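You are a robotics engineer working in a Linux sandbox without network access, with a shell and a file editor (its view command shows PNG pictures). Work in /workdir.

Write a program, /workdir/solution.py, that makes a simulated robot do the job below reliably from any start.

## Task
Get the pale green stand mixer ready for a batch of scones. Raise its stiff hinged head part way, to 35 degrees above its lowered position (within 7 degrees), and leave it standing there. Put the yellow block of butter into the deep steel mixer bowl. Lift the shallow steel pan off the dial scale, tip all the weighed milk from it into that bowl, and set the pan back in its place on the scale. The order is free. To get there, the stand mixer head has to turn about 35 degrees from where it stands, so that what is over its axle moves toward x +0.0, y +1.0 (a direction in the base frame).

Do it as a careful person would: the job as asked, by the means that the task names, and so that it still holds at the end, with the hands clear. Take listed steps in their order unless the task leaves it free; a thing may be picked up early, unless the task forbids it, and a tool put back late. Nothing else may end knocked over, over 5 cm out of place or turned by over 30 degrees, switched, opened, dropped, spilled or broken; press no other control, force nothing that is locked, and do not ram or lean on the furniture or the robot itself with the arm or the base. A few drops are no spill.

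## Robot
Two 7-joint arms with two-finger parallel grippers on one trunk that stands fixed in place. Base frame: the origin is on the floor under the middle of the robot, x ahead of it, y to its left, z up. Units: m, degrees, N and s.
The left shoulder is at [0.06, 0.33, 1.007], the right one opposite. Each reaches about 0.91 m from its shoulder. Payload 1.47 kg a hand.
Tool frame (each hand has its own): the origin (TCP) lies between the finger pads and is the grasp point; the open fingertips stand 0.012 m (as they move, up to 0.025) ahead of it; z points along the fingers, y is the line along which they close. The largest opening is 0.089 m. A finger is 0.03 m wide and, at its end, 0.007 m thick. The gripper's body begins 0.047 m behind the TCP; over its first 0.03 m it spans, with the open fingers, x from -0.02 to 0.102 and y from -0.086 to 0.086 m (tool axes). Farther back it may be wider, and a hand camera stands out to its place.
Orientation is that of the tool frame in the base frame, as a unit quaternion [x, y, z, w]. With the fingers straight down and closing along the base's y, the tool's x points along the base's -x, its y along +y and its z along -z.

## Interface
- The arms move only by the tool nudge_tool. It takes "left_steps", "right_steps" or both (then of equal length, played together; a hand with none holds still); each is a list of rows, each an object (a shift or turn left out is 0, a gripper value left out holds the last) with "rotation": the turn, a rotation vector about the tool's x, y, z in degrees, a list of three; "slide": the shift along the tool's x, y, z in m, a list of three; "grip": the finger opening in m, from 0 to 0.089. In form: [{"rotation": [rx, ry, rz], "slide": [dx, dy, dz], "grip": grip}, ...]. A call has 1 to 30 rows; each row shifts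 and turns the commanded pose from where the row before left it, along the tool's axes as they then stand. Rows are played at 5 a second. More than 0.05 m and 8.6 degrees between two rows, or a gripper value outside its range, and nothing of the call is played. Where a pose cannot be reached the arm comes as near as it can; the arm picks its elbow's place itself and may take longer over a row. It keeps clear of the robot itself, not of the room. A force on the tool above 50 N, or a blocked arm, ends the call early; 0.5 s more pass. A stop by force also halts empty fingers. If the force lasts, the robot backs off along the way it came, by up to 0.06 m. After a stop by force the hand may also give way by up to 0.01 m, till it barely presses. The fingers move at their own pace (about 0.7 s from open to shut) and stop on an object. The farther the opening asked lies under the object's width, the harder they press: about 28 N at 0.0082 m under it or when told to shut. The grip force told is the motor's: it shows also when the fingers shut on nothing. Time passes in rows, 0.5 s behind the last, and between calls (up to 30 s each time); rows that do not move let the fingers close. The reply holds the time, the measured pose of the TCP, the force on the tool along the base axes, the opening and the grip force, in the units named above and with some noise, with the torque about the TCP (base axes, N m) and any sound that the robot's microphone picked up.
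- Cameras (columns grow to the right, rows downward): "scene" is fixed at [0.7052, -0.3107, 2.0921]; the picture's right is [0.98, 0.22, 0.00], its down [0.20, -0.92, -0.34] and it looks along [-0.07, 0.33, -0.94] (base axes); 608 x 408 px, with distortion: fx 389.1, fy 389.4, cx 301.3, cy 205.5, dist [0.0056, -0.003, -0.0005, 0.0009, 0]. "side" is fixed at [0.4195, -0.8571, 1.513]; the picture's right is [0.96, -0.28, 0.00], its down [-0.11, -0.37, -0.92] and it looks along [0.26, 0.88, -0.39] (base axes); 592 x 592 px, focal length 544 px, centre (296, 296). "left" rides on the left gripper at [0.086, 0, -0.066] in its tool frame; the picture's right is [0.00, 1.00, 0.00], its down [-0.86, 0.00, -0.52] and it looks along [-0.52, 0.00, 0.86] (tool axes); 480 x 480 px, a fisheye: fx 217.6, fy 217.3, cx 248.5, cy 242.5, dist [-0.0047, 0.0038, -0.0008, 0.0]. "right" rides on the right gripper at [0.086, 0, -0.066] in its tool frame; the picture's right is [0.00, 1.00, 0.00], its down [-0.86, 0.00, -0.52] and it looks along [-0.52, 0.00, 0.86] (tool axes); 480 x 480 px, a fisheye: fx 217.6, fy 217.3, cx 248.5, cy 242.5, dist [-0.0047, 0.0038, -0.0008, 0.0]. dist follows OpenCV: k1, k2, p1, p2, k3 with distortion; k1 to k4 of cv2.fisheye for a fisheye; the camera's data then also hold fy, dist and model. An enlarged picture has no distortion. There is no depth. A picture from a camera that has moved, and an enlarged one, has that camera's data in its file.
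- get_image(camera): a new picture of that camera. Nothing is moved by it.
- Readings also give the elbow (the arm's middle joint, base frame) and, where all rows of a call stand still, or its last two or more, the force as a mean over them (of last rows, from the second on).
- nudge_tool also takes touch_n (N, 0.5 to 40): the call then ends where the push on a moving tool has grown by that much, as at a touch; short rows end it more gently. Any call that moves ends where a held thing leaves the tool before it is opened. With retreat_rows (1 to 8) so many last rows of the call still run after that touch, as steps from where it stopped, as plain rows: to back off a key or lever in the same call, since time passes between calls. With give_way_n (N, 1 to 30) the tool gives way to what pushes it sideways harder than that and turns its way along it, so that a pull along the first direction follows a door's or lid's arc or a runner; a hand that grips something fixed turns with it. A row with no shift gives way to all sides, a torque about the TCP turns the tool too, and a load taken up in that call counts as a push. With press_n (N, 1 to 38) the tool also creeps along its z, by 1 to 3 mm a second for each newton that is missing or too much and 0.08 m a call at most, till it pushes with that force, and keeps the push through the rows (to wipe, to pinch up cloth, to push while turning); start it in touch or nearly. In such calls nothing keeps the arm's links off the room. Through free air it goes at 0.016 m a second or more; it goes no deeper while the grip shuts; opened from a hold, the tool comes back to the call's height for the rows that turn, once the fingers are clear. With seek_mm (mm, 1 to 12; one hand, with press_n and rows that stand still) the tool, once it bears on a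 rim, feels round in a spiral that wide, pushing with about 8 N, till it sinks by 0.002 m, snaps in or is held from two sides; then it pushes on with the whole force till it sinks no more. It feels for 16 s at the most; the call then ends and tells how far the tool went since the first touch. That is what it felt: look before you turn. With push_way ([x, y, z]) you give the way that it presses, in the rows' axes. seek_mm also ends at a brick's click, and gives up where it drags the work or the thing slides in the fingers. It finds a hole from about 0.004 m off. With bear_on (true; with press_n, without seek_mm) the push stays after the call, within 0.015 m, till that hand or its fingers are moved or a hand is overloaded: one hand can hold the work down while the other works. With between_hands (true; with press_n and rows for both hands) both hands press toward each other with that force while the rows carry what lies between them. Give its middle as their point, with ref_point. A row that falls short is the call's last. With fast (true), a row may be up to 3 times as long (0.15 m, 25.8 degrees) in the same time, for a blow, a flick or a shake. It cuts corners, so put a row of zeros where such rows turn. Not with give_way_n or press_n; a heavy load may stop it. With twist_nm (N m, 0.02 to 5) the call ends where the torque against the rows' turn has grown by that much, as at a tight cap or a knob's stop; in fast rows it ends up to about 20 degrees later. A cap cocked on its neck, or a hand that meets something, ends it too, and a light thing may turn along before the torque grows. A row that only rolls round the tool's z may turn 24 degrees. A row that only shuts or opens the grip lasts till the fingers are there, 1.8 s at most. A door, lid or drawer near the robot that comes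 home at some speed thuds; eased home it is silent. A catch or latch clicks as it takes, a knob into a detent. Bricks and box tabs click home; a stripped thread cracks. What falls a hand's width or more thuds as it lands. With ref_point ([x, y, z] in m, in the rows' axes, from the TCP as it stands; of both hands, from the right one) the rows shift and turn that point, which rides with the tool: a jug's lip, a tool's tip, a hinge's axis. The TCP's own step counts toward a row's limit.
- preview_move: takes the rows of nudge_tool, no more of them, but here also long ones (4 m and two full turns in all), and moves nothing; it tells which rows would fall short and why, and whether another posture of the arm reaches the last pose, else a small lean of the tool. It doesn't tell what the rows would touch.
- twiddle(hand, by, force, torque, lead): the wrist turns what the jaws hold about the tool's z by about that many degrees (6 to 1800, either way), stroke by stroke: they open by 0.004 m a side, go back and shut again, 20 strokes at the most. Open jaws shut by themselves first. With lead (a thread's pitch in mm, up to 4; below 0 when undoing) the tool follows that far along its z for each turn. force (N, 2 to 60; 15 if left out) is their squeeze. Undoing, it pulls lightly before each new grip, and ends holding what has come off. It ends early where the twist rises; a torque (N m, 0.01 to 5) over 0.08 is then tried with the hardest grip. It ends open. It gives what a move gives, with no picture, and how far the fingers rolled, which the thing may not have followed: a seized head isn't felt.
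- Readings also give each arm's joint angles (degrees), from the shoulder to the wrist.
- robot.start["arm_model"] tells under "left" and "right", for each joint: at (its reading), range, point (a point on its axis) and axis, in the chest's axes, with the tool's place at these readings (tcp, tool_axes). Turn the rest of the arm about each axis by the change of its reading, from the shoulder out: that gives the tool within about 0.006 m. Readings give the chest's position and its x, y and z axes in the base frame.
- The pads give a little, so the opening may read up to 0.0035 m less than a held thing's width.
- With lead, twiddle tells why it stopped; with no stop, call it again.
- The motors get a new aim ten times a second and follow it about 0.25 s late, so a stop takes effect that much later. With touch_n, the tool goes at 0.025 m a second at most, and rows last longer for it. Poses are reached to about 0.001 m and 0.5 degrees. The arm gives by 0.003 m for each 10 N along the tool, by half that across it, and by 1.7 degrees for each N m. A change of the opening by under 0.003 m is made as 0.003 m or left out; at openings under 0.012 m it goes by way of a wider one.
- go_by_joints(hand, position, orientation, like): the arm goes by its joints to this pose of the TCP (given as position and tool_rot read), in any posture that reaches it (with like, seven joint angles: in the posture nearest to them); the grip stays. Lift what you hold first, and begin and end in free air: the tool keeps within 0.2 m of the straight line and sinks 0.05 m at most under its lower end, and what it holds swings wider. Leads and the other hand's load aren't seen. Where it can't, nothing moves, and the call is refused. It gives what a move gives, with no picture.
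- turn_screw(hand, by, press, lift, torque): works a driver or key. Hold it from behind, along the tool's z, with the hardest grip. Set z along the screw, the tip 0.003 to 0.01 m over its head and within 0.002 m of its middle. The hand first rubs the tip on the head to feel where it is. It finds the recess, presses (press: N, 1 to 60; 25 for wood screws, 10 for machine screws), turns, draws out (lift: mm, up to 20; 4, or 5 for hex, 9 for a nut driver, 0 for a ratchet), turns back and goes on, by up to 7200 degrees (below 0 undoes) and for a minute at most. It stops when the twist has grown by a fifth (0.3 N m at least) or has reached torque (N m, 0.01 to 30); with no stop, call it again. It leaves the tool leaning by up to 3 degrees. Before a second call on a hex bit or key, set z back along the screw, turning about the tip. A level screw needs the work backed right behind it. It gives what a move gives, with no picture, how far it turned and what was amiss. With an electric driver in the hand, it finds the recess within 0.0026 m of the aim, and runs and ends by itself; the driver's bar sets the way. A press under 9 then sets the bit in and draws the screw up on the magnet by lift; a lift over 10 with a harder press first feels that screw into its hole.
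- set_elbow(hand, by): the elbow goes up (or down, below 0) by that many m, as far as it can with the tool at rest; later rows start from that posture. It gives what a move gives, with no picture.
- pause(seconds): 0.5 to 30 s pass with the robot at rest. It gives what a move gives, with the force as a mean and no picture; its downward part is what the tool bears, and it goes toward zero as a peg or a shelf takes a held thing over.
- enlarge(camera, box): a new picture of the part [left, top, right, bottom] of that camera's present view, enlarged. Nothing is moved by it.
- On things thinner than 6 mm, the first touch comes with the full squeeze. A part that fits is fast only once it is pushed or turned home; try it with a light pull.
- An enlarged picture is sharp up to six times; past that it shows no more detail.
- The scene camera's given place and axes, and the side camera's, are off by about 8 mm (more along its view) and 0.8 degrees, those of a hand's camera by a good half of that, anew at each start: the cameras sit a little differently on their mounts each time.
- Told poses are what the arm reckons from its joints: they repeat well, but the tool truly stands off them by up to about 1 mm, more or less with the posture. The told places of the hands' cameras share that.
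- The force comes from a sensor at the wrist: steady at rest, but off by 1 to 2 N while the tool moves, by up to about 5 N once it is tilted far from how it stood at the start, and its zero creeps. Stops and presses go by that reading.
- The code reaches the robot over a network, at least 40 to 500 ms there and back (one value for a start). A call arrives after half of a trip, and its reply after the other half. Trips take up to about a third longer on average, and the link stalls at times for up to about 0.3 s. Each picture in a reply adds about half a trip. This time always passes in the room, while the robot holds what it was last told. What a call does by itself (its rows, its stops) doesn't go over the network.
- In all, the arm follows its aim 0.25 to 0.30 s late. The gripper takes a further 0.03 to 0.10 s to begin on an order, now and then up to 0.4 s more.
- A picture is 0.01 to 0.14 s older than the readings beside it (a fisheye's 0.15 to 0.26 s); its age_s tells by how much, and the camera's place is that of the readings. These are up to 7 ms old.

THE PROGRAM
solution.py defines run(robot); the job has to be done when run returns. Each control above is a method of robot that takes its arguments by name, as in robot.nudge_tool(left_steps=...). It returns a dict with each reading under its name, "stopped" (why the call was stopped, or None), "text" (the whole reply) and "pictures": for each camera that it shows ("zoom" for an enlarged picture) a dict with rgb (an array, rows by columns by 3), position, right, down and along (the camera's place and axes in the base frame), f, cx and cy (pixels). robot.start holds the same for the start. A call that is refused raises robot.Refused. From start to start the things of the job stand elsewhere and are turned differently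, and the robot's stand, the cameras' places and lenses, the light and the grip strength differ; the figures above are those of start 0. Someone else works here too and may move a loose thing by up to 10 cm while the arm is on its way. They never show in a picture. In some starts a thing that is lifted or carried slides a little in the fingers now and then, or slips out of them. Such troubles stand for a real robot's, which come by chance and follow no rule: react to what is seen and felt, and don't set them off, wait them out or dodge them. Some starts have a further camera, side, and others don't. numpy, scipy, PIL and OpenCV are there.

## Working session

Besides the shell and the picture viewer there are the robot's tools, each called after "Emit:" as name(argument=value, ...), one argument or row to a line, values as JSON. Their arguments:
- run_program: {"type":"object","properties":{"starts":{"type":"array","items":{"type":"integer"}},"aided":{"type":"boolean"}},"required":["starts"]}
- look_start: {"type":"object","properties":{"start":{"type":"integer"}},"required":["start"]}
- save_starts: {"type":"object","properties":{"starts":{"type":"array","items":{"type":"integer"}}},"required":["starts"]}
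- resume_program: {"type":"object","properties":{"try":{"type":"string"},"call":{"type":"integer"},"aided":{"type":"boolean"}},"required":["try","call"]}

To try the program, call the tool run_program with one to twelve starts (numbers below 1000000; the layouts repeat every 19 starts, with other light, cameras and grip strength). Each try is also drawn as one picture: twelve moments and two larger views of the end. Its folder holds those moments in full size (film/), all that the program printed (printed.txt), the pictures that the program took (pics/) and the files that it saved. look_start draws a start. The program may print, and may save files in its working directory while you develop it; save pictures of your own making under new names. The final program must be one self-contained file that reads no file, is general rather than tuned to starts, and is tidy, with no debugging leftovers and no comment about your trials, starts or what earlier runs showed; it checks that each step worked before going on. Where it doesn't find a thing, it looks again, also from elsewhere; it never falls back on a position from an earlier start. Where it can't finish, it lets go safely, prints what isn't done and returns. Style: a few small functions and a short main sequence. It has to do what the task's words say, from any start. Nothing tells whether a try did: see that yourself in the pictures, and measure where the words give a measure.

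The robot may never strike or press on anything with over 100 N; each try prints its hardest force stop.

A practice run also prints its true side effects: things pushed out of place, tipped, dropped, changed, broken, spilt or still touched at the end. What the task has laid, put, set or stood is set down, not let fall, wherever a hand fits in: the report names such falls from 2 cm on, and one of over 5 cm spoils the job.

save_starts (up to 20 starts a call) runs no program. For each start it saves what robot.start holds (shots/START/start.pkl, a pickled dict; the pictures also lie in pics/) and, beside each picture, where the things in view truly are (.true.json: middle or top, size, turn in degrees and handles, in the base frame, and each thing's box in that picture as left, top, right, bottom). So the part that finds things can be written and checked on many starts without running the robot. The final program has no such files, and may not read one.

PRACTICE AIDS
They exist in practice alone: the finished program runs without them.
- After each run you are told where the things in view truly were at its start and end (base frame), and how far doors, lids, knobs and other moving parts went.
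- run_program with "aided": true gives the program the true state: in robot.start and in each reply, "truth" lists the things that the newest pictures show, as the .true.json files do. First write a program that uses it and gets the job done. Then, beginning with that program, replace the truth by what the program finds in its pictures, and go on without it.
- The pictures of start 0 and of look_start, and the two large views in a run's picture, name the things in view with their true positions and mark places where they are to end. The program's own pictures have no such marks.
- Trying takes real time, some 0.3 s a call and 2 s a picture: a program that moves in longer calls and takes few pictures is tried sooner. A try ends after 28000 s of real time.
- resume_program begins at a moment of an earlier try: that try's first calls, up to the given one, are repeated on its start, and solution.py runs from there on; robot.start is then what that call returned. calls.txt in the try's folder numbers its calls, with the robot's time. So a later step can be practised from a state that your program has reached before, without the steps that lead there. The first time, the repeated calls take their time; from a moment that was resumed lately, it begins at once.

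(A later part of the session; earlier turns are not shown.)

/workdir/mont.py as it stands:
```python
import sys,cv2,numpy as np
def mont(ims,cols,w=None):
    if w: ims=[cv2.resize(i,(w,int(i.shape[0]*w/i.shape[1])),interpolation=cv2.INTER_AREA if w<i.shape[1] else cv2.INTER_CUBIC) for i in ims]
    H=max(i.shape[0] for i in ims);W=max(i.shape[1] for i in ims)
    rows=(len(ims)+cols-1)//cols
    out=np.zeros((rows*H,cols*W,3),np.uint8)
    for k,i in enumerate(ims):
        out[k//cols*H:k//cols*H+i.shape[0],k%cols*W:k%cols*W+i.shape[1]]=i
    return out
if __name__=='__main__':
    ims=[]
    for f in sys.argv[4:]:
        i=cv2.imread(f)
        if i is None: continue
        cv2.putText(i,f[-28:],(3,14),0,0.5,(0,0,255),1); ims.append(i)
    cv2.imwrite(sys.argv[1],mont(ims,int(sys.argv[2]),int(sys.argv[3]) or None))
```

View /workdir/v/a.png

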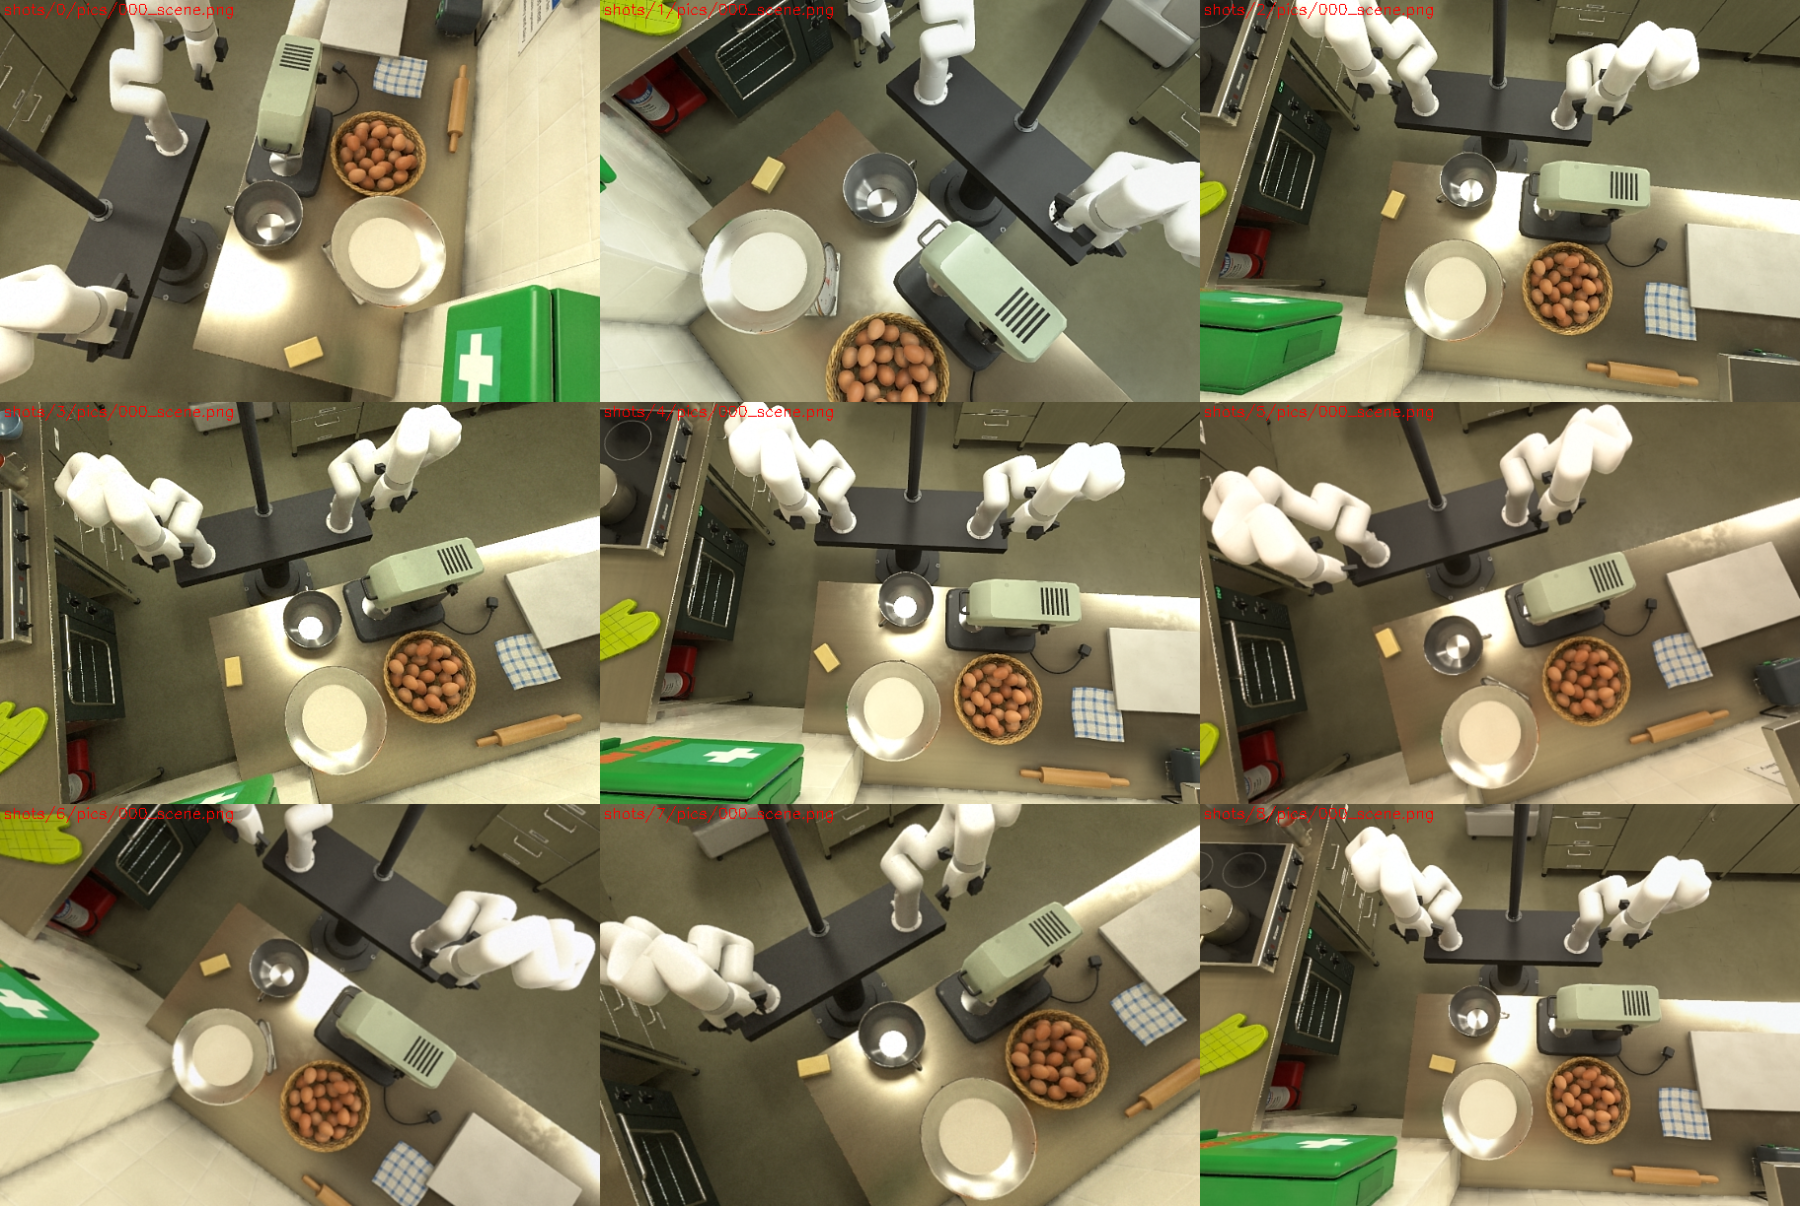

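View /workdir/v/b.png

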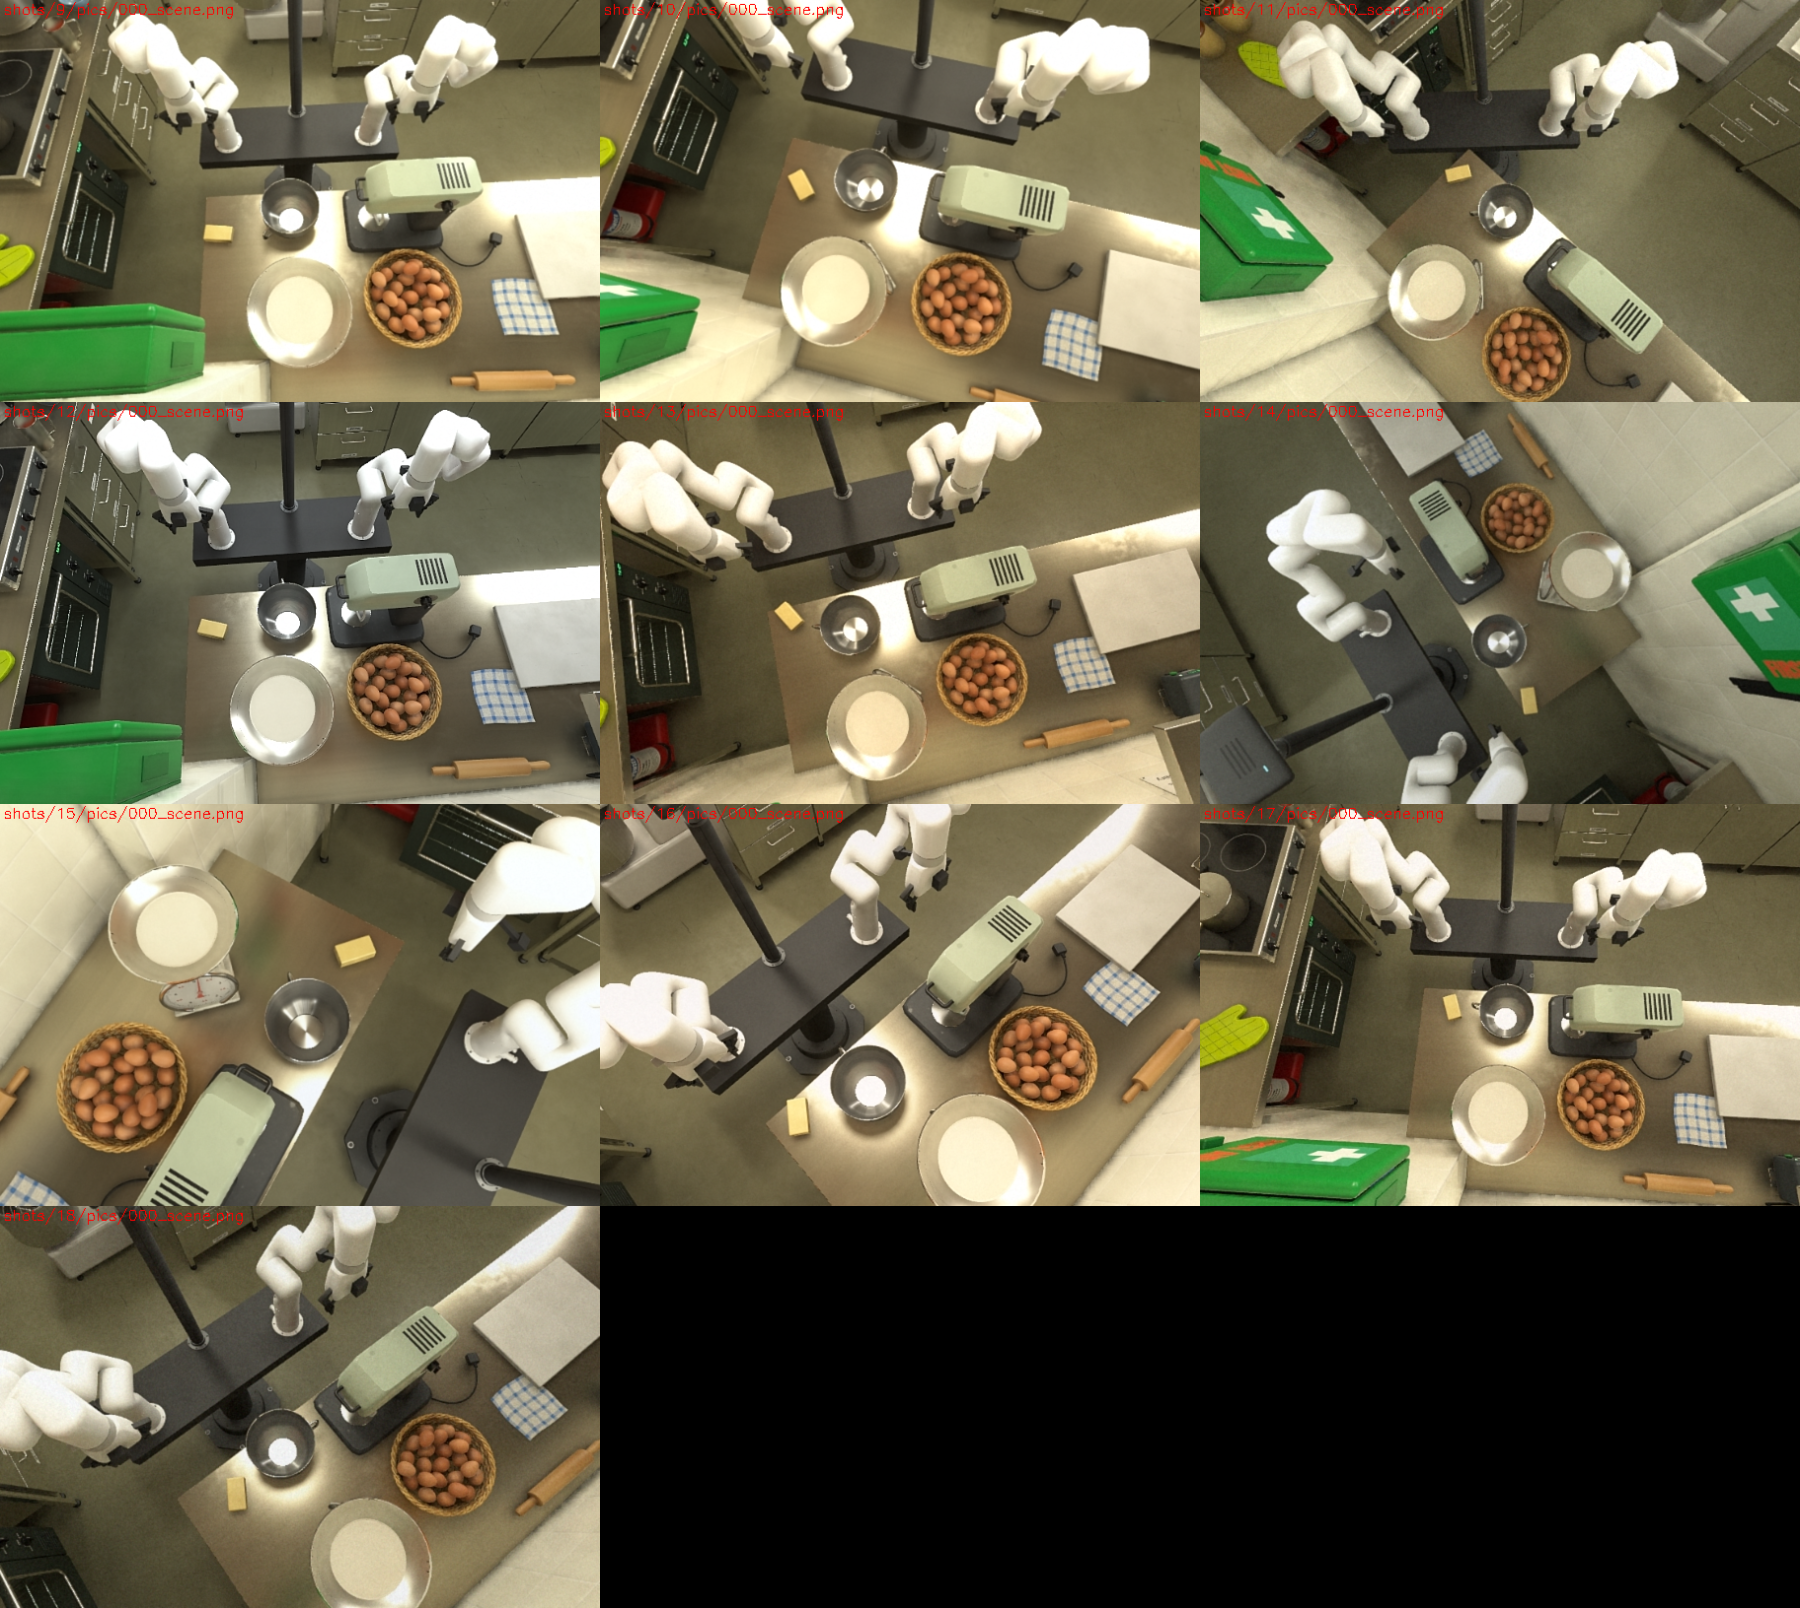

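```bash
cd /workdir; python3 mont.py v/a.png 3 592 shots/{1,2,5,8,11,17}/pics/000_side.png
```

```text
(no output)
```

View /workdir/v/a.png

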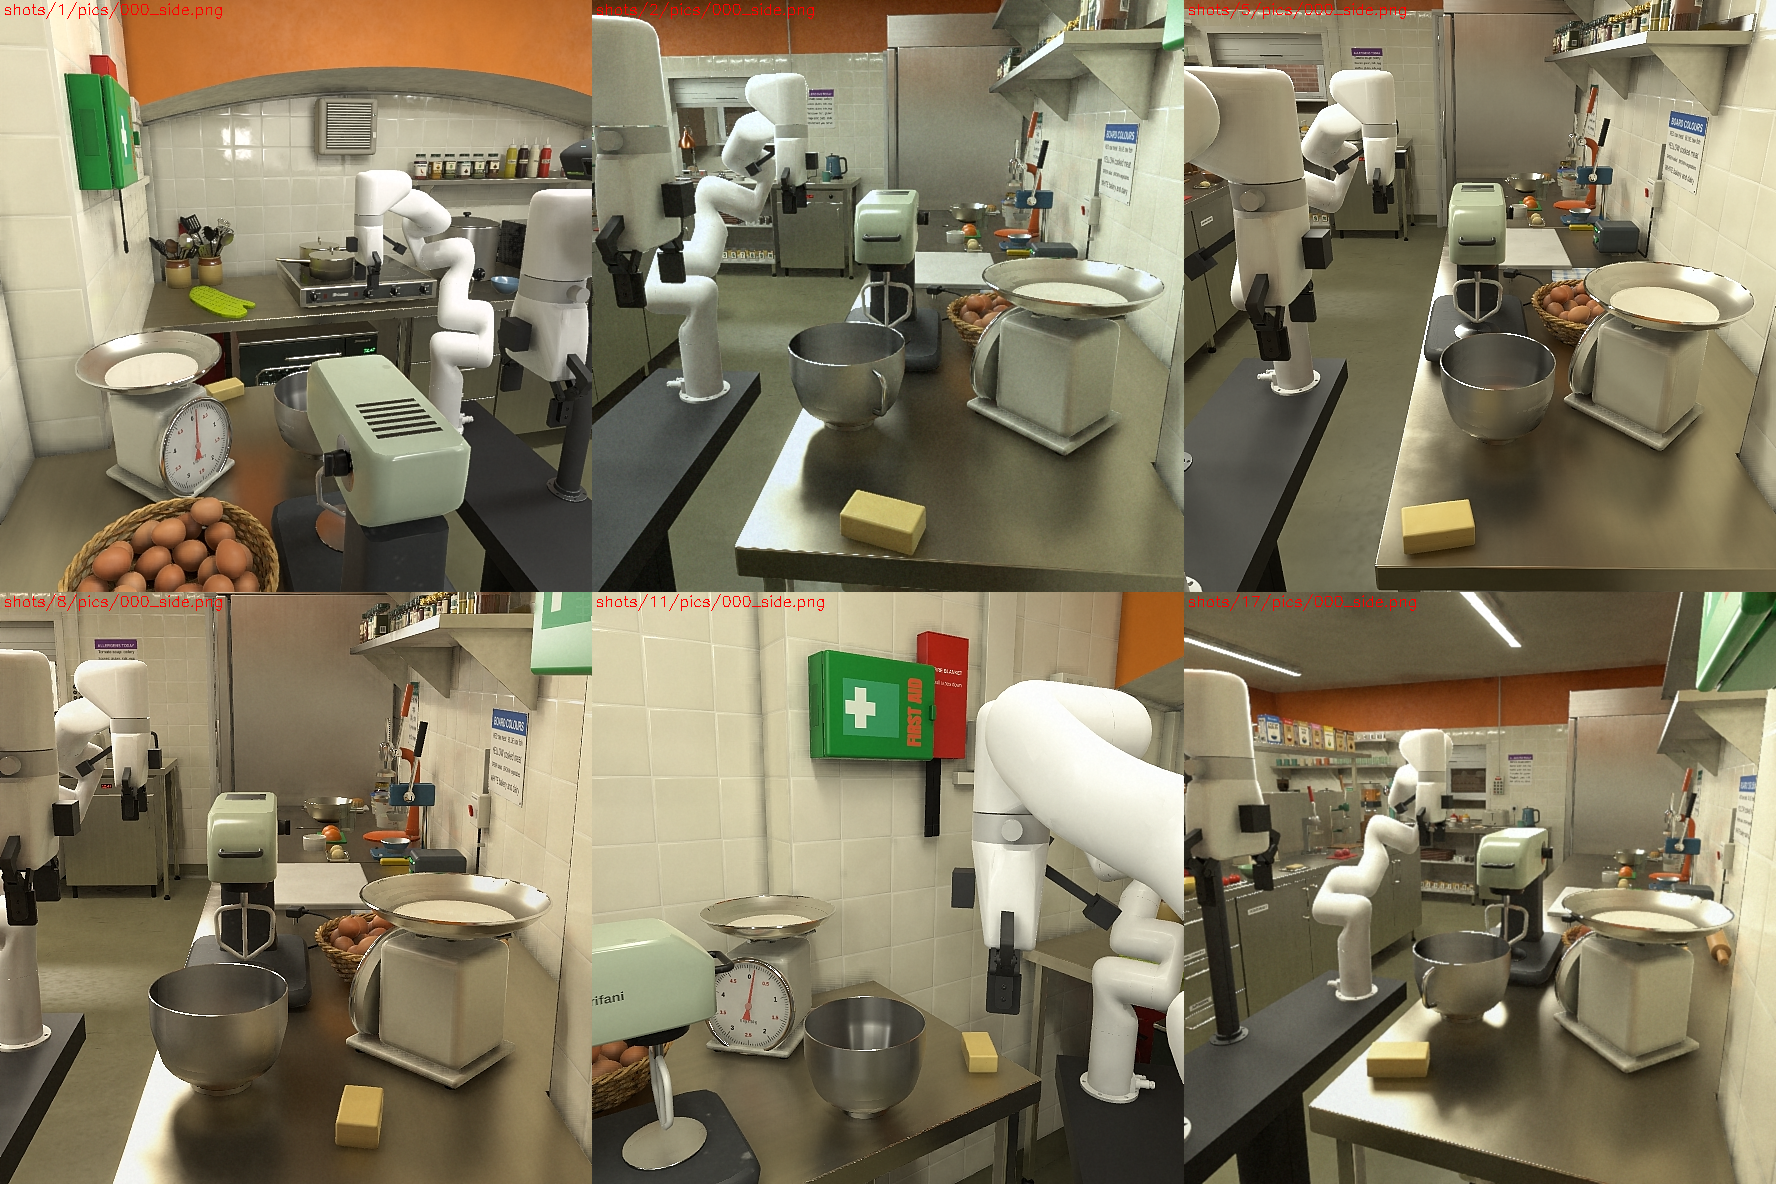

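```bash
cd /workdir; mkdir -p dev; cat > dev/lib0.py <<'E'
import numpy as np, cv2, pickle, json
from scipy.spatial.transform import Rotation as Rot
UP=np.array([0,0,1.0])
def unit(v):
    v=np.asarray(v,float); return v/np.linalg.norm(v)
def frame(z,y):
    z=unit(z); y=unit(np.asarray(y,float)-np.dot(y,z)*z); return np.column_stack([np.cross(y,z),y,z])
def turn(axis,deg): return Rot.from_rotvec(unit(axis)*np.radians(deg)).as_matrix()
class Hand:
    def __init__(s,robot,name):
        s.robot=robot; s.name=name; s.read(robot.start)
    def read(s,r):
        n=s.name; s.r=r
        s.p=np.array(r[n+'_position']); s.R=Rot.from_quat(r[n+'_tool_rot']).as_matrix()
        s.F=np.array(r[n+'_contact_force']); s.T=np.array(r[n+'_ft_torque']); s.w=r[n+'_width']; s.gf=r[n+'_gripper_force']; s.q=r[n+'_joint angles']
        return r
    def rows(s,poses,step=0.04,ang=8.0):
        p,R=s.p,s.R; rows=[]
        for p1,R1 in poses:
            rv=Rot.from_matrix(R.T@R1).as_rotvec()
            n=int(max(1,np.ceil(max(np.linalg.norm(p1-p)/step,np.degrees(np.linalg.norm(rv))/ang))))
            d=(p1-p)/n
            for i in range(n):
                Ri=R@Rot.from_rotvec(rv*i/n).as_matrix()
                rows.append({'slide':(Ri.T@d).tolist(),'rotation':np.degrees(rv/n).tolist()})
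            p,R=np.array(p1),R1
        return rows
    def play(s,rows,**kw):
        for i in range(0,len(rows),30):
            r=s.read(s.robot.nudge_tool(**{s.name+'_steps':rows[i:i+30]},**kw))
            if r['stopped']: print('STOPPED',r['stopped']); break
        return r
    def path(s,poses,step=0.04,ang=8.0,**kw):
        poses=[(np.array(p,float),R) for p,R in poses]
        r=s.play(s.rows(poses,step,ang),**kw)
        p,R=poses[-1]
        print(s.name,'t',r['t'],'at',s.p,'err mm',np.round((s.p-p)*1000,1),'deg',round(np.degrees(Rot.from_matrix(R.T@s.R).magnitude()),2),'F',s.F,'T',s.T,'w',s.w,s.gf,'q',s.q)
        return r
    def go(s,p,R=None,**kw): return s.path([(p,s.R if R is None else R)],**kw)
    def grip(s,w):
        r=s.play([{'grip':w}]); print(s.name,'grip',w,'->',s.w,s.gf,'F',s.F,'T',s.T); return r
def project(c,P):
    P=np.asarray(P,float)-c['position']
    x,y,z=P@np.array(c['right']),P@np.array(c['down']),P@np.array(c['along'])
    k=c.get('dist')
    if c.get('model')=='fisheye':
        r=np.hypot(x,y)+1e-12; t=np.arctan2(r,z); td=t*(1+k[0]*t**2+k[1]*t**4+k[2]*t**6+k[3]*t**8); u,v=x*td/r,y*td/r
    else:
        u,v=x/z,y/z
        if k is not None:
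            r2=u*u+v*v; g=1+k[0]*r2+k[1]*r2**2+k[4]*r2**3
            u,v=u*g+2*k[2]*u*v+k[3]*(r2+2*u*u),v*g+k[2]*(r2+2*v*v)+2*k[3]*u*v
    return np.stack([c['cx']+c['f']*u,c['cy']+c.get('fy',c['f'])*v],-1)
def truth(r): return {t['name']:t for t in (r['truth']['things'] if isinstance(r['truth'],dict) else r['truth'])}
def zoom(robot,cam,P,half):
    c=robot.start['pictures'][cam]; u,v=project(c,P); H,W=c['rgb'].shape[:2]
    b=[int(max(0,u-half)),int(max(0,v-half)),int(min(W,u+half)),int(min(H,v+half))]
    return robot.enlarge(camera=cam,box=b)
E
cat > dev/e1.py <<'E'
def run(robot):
    print(type(robot.start['truth']), robot.start['truth'])
    L,R=Hand(robot,'left'),Hand(robot,'right')
    r=zoom(robot,'side',[0.872,-0.038,1.14],95); print(r['text']); print({k:v for k,v in r['pictures']['zoom'].items() if k!='rgb'},r['pictures']['zoom']['rgb'].shape)
    zoom(robot,'side',[0.544,0.154,1.188],50)
    zoom(robot,'scene',[0.544,0.2,1.188],50)
    zoom(robot,'scene',[0.872,-0.038,1.14],75)
    zoom(robot,'side',[0.528,0.027,0.975],80)
    # level look at the pan
    z=unit([0.7,0.5,0.0]); Rr=frame(z,np.cross(UP,z)); 
    Rr=frame(turn(np.cross(UP,z),-10)@z,np.cross(UP,z))
    print(Rr)
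    r=R.go([0.45,-0.33,1.25],frame([0.7,0.5,-0.6],np.cross(UP,z))); print(r['text'], list(r['pictures']))
    r=robot.get_image(camera='right'); print(r['text'])
    r=R.go([0.62,-0.22,1.235],frame([0.7,0.5,0.0],np.cross(UP,z)))
    robot.get_image(camera='right')
    robot.get_image(camera='side')
    zoom(robot,'side',R.p,100)
    zoom(robot,'scene',R.p,80)
    print(robot.preview_move(right_steps=[{'slide':[0,0,0.6]}]))
E
cat dev/lib0.py dev/e1.py > solution.py
```

```text
(no output)
```

Emit:
run_program(
  starts=[0],
  aided=true,
)

```text
start 0: the program ran to its end; ended at 6 s after 13 calls; force stops 0; side effects: none; picture: runs/002_start0/film.png
truly, at the start (base frame, m): stand mixer head middle [0.544, 0.33, 1.186], turned to -0.0 degrees (shut 0.0, open 50.0); butter middle [0.726, -0.314, 0.918], turned 32.0 degrees; mixer bowl middle [0.528, 0.027, 0.975], turned -178.0 degrees; scale pan middle [0.872, -0.038, 1.147], turned -180.0 degrees; stand mixer speed dial middle [0.617, 0.405, 1.189], turned to 0.0 degrees (shut 0.0, open 120.0); stand mixer beater middle [0.545, 0.25, 1.032], turned to 0.0 degrees (shut 0.0, open 180.0); stand mixer middle [0.545, 0.32, 1.013], turned 0.0 degrees
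truly, at the end (base frame, m): stand mixer head middle [0.544, 0.33, 1.186], turned to -0.0 degrees (shut 0.0, open 50.0); butter middle [0.726, -0.314, 0.918], turned 32.0 degrees; mixer bowl middle [0.528, 0.027, 0.975], turned -178.0 degrees; scale pan middle [0.872, -0.038, 1.147], turned -180.0 degrees; stand mixer speed dial middle [0.617, 0.405, 1.189], turned to 0.0 degrees (shut 0.0, open 120.0); stand mixer beater middle [0.545, 0.25, 1.032], turned to 0.0 degrees (shut 0.0, open 180.0); dial scale cradle middle [0.872, -0.038, 1.12], slid to 0.0004 (shut -0.002, open 0.016); stand mixer middle [0.545, 0.32, 1.013], turned 0.0 degrees; dial scale middle [0.851, -0.017, 0.998], turned -135.0 degrees
truly, parts that move: stand mixer head turns from 0 (shut) to 50 (open) degrees: -0 at the start, -0 to -0 on the way, -0 at the end; stand mixer speed dial turns from 0 (shut) to 120 (open) degrees: 0 at the start, 0 to 0 on the way, 0 at the end; stand mixer beater turns from 0 (shut) to 180 (open) degrees: 0 at the start, 0 to 0 on the way, 0 at the end; dial scale cradle slides from -2 (shut) to 16 (open) mm: 0.4 at the start, 0.4 to 0.4 on the way, 0.4 at the end
844, 0.14, 0.442]
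right_contact_force: [0.4, -0.6, -0.2]
right_ft_torque: [0.06, 0.01, 0.11]
right_width: 0.0887
right_gripper_force: 0.1
right_joint angles: [77.8, -81.0, -36.3, 126.2, -51.1, 68.5, -173.4]
right_elbow: [0.03, -0.6129, 1.0939]
right joints allow a turn about the tool's z of: [360.0, -10.0]
chest position: [0.0001, -0.0001, 1.0069]
chest axes: [[1.0, 0.0, 0.0], [0.0, 1.0, 0.0], [0.0, 0.0, 1.0]] []
taken
right t 5.0 at [ 0.6195 -0.2195  1.2338] err mm [-0.5  0.5 -1.2] deg 0.22 F [ 1.  -1.1 -0.8] T [ 0.07 -0.11  0.25] w 0.0887 0.1 q [103.0, -79.5, -69.0, 120.1, -113.2, 17.0, -137.8]
{'stopped': None, 'text': 'right hand would fall short: row 1 (row 1: joint 7 at its end (1 is at the shoulder); short by 0.304 m and 0.0 degrees; no clear posture reaches the last pose from here)', 'right hand would fall short': 'row 1 (row 1: joint 7 at its end (1 is at the shoulder); short by 0.304 m and 0.0 degrees; no clear posture reaches the last pose from here)', 'truth': [{'name': 'stand mixer head', 'centre': [0.544, 0.33, 1.186], 'handles': [[0.544, 0.154, 1.188]], 'moves': 'turns', 'axis': [-1.0, 0.0, 0.0], 'pivot': [0.545, 0.455, 1.133], 'now': -0.0, 'shut_open': [0.0, 50.0]}, {'name': 'butter', 'centre': [0.726, -0.314, 0.918], 'size': [0.1, 0.055, 0.036], 'yaw': 32.0, 'tilt': 0, 'foot_top_z': [0.9, 0.936]}, {'name': 'mixer bowl', 'centre': [0.528, 0.027, 0.975], 'size': [0.237, 0.2, 0.15], 'yaw': -178.0, 'tilt': 0, 'foot_top_z': [0.9, 1.05], 'handles': [[0.416, 0.023, 1.0]]}, {'name': 'scale pan', 'centre': [0.872, -0.038, 1.147], 'size': [0.278, 0.271, 0.046], 'yaw': -180.0, 'tilt': 0, 'foot_top_z': [1.124, 1.169]}, {'name': 'stand mixer speed dial', 'centre': [0.617, 0.405, 1.189], 'handles': [[0.616, 0.405, 1.189]], 'moves': 'turns', 'axis': [-1.0, 0.0, 0.0], 'pivot': [0.606, 0.405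, 1.189], 'now': 0.0, 'shut_open': [0.0, 120.0]}, {'name': 'stand mixer beater', 'centre': [0.545, 0.25, 1.032], 'moves': 'turns', 'axis': [0.0, 0.0, 1.0], 'pivot': [0.545, 0.25, 1.088], 'now': 0.0, 'shut_open': [0.0, 180.0]}, {'name': 'dial scale cradle', 'centre': [0.872, -0.038, 1.12], 'moves': 'slides', 'axis': [0.0, 0.0, -1.0], 'now': 0.0004, 'shut_open': [-0.002, 0.016]}, {'name': 'stand mixer', 'centre': [0.545, 0.32, 1.013], 'size': [0.254, 0.35, 0.224], 'yaw': 0.0, 'tilt': 0, 'foot_top_z': [0.9, 1.125]}, {'name': 'dial scale', 'centre': [0.851, -0.017, 0.998], 'size': [0.188, 0.21, 0.195], 'yaw': -135.0, 'tilt': 0, 'foot_top_z': [0.9, 1.095]}], 'pictures': {}}
```

```bash
cd /workdir; ls runs/002_start0 runs/002_start0/pics; cat runs/002_start0/calls.txt | cut -c1-200; tail -n +2 runs/002_start0/printed.txt | cut -c1-600 | head -12; python3 mont.py v/a.png 3 620 runs/002_start0/pics/*zoom*.png  runs/002_start0/pics/00[1-9]*right.png runs/002_start0/pics/01*right.png
```

```text
runs/002_start0:
calls.txt
film
film.png
pics
printed.txt
solution.py

runs/002_start0/pics:
000_left.json
000_left.png
000_right.json
000_right.png
000_scene.json
000_scene.png
000_side.json
000_side.png
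001_zoom.json
001_zoom.png
002_zoom.json
002_zoom.png
003_zoom.json
003_zoom.png
004_zoom.json
004_zoom.png
005_zoom.json
005_zoom.png
007_right.json
007_right.png
009_right.json
009_right.png
011_side.json
011_side.png
012_zoom.json
012_zoom.png
013_zoom.json
013_zoom.png
1 0.1 s enlarge
2 0.2 s enlarge
3 0.3 s enlarge
4 0.4 s enlarge
5 0.5 s enlarge
6 3.1 s nudge_tool
7 3.1 s get_image
8 5.0 s nudge_tool
9 5.0 s get_image
10 5.2 s get_image
11 5.3 s enlarge
12 5.4 s enlarge
13 5.6 s preview_move
3.12 times; it has an f, cx and cy of its own
{'position': array([ 0.4195, -0.8571,  1.513 ]), 'right': array([ 0.9609, -0.2769,  0.    ]), 'down': array([-0.108 , -0.3749, -0.9207]), 'along': array([ 0.255 ,  0.8847, -0.3902]), 'f': 1696.1, 'cx': -59.2, 'cy': 317.8, 'age_s': 0.092} (592, 592, 3)
[[ 1.41303334e-01 -5.81238194e-01  8.01371031e-01]
 [ 1.00930953e-01  8.13733471e-01  5.72407880e-01]
 [-9.84807753e-01  2.85859422e-18  1.73648178e-01]]
right t 3.1 at [ 0.45   -0.3292  1.2504] err mm [0.  0.8 0.4] deg 0.23 F [ 0.4 -0.6 -0.2] T [0.06 0.01 0.11] w 0.0887 0.1 q [77.8, -81.0, -36.3, 126.2, -51.1, 68.5, -173.4]
t: 3.1
left_position: [0.3279, 0.3298, 1.2293]
left_tool_rot: [0.0, 1.0, 0.001, 0.003]
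left_contact_force: [0.3, -0.1, 0.1]
left_ft_torque: [0.01, 0.04, -0.01]
left_width: 0.0887[ WARN:0@0.074] global loadsave.cpp:275 findDecoder imread_('runs/002_start0/pics/01*right.png'): can't open/read file: check file path/integrity
```

View /workdir/v/a.png

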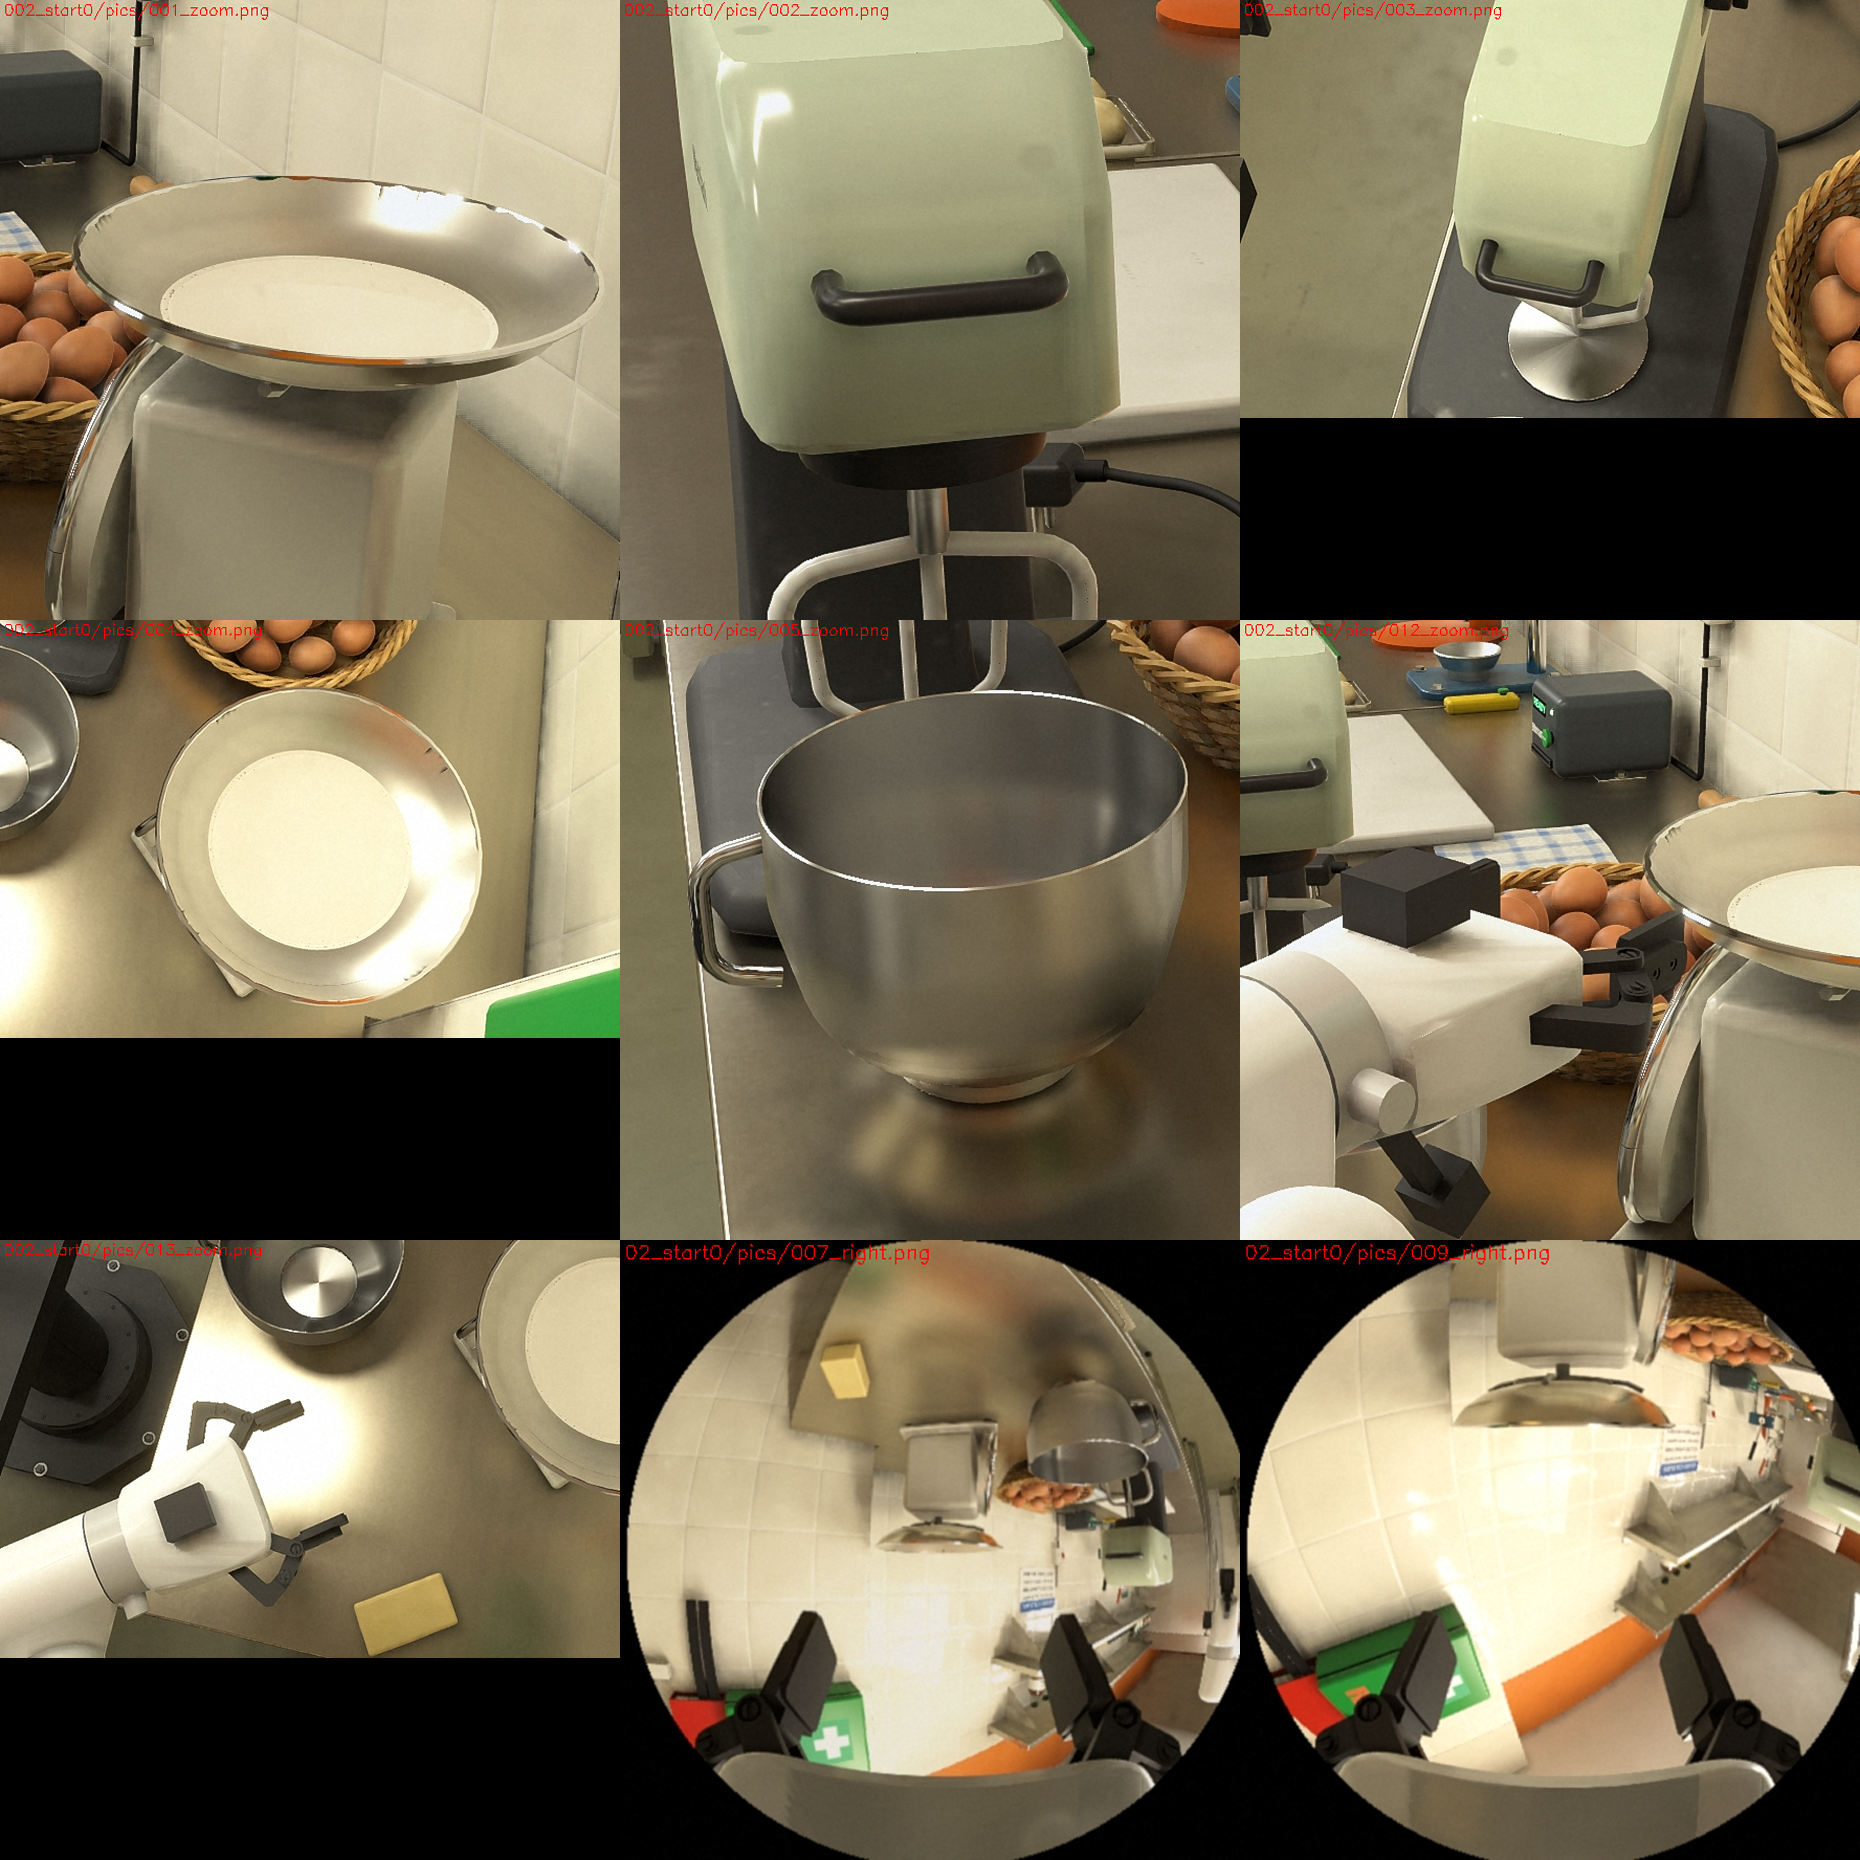

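```bash
cd /workdir; cat > dev/e2.py <<'E'
def camgo(H,cp,look,y):
    # put the hand camera at cp looking along look
    a=np.radians(31.1)
    look=unit(look); y=unit(np.asarray(y,float)-np.dot(y,look)*look)
    C=frame(look,y)
    Rt=C@turn([0,1,0],31.1)
    return H.go(np.array(cp)-Rt@[0.086,0,-0.066],Rt)
def run(robot):
    L,R=Hand(robot,'left'),Hand(robot,'right')
    z=unit([0.7,0.5,0.0]); y=np.cross(UP,z)
    R.go([0.45,-0.33,1.25],frame([0.7,0.5,-0.6],y))
    P=np.array([0.872,-0.038,1.145])
    camgo(R,P-0.36*z,z,y)
    r=robot.get_image(camera='right')
    robot.enlarge(camera='right',box=[150,150,350,350])
    camgo(R,P-0.36*z+[0,0,0.024],z,y)
    robot.enlarge(camera='right',box=[150,150,350,350])
    B=np.array([0.528,0.027,1.0])
    z=unit([0.0,1,0.0]); y=np.cross(UP,z)
    camgo(R,B-0.33*z+[0,0,0.05],z+[0,0,-0.2],y)
    robot.enlarge(camera='right',box=[150,150,350,350])
    r=robot.get_image(camera='right')
    camgo(L,[0.22,0.31,1.17],[1,0,-0.3],[0,1,0])
    robot.get_image(camera='left')
    robot.enlarge(camera='left',box=[90,100,410,420])
E
cat dev/lib0.py dev/e2.py > solution.py
```

```text
(no output)
```

Emit:
run_program(
  starts=[0],
)

```text
start 0: the program ran to its end; ended at 9 s after 12 calls; force stops 0; side effects: none; picture: runs/003_start0/film.png
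truly, at the start (base frame, m): stand mixer head middle [0.544, 0.33, 1.186], turned to -0.0 degrees (shut 0.0, open 50.0); butter middle [0.726, -0.314, 0.918], turned 32.0 degrees; mixer bowl middle [0.528, 0.027, 0.975], turned -178.0 degrees; scale pan middle [0.872, -0.038, 1.147], turned -180.0 degrees; stand mixer speed dial middle [0.617, 0.405, 1.189], turned to 0.0 degrees (shut 0.0, open 120.0); stand mixer beater middle [0.545, 0.25, 1.032], turned to 0.0 degrees (shut 0.0, open 180.0); stand mixer middle [0.545, 0.32, 1.013], turned 0.0 degrees
truly, at the end (base frame, m): stand mixer head middle [0.544, 0.33, 1.186], turned to -0.0 degrees (shut 0.0, open 50.0); butter middle [0.726, -0.314, 0.918], turned 32.0 degrees; mixer bowl middle [0.528, 0.027, 0.975], turned -178.0 degrees; scale pan middle [0.872, -0.038, 1.147], turned -180.0 degrees; stand mixer beater middle [0.545, 0.25, 1.032], turned to 0.0 degrees (shut 0.0, open 180.0); dial scale cradle middle [0.872, -0.038, 1.12], slid to 0.0004 (shut -0.002, open 0.016); stand mixer speed dial middle [0.617, 0.405, 1.189], turned to 0.0 degrees (shut 0.0, open 120.0); stand mixer middle [0.545, 0.32, 1.013], turned 0.0 degrees; dial scale needle middle [0.791, 0.042, 1.007], turned to 9.0 degrees (shut -60.0, open 380.0); dial scale middle [0.851, -0.017, 0.998], turned -135.0 degrees
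truly, parts that move: stand mixer head turns from 0 (shut) to 50 (open) degrees: -0 at the start, -0 to -0 on the way, -0 at the end; stand mixer speed dial turns from 0 (shut) to 120 (open) degrees: 0 at the start, 0 to 0 on the way, 0 at the end; stand mixer beater turns from 0 (shut) to 180 (open) degrees: 0 at the start, 0 to 0 on the way, 0 at the end; dial scale cradle slides from -2 (shut) to 16 (open) mm: 0.4 at the start, 0.4 to 0.4 on the way, 0.4 at the end; dial scale needle turns from -60 (shut) to 380 (open) degrees: 9 at the start, 9 to 9 on the way, 9 at the end
right t 2.5 at [ 0.4501 -0.3293  1.2501] err mm [0.1 0.7 0.1] deg 0.18 F [ 0.7 -0.7 -0.4] T [0.09 0.02 0.12] w 0.0887 0.1 q [77.9, -81.1, -36.4, 126.1, -50.9, 68.7, -173.6]
right t 4.5 at [ 0.6614 -0.1897  1.1847] err mm [ 0.2 -1.1  0.2] deg 0.31 F [ 0.5 -1.1 -0.3] T [0.09 0.   0.16] w 0.0887 0.0 q [110.6, -62.2, -69.8, 108.2, -71.2, 40.9, -163.3]
right t 5.5 at [ 0.6612 -0.1883  1.2084] err mm [ 0.   0.3 -0.1] deg 0.27 F [ 1.1 -1.2 -0.3] T [0.1  0.03 0.21] w 0.0887 0.1 q [111.6, -61.1, -68.0, 105.5, -69.0, 42.9, -164.8]
right t 6.8 at [ 0.6273 -0.1895  1.1732] err mm [ 99.3   6.8 104.2] deg 41.49 F [ 0.9 -0.4  0.3] T [0.   0.12 0.14] w 0.0887 0.1 q [128.4, -98.1, -46.2, 108.6, -89.8, 77.8, -175.6]
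left t 8.8 at [0.3283 0.3097 1.1794] err mm [ 0.3 -0.3  0.5] deg 0.28 F [0.1 0.2 0. ] T [-0.03  0.   -0.03] w 0.0887 0.1 q [79.3, -81.7, -13.5, 141.1, -55.3, 99.3, -124.2]
```

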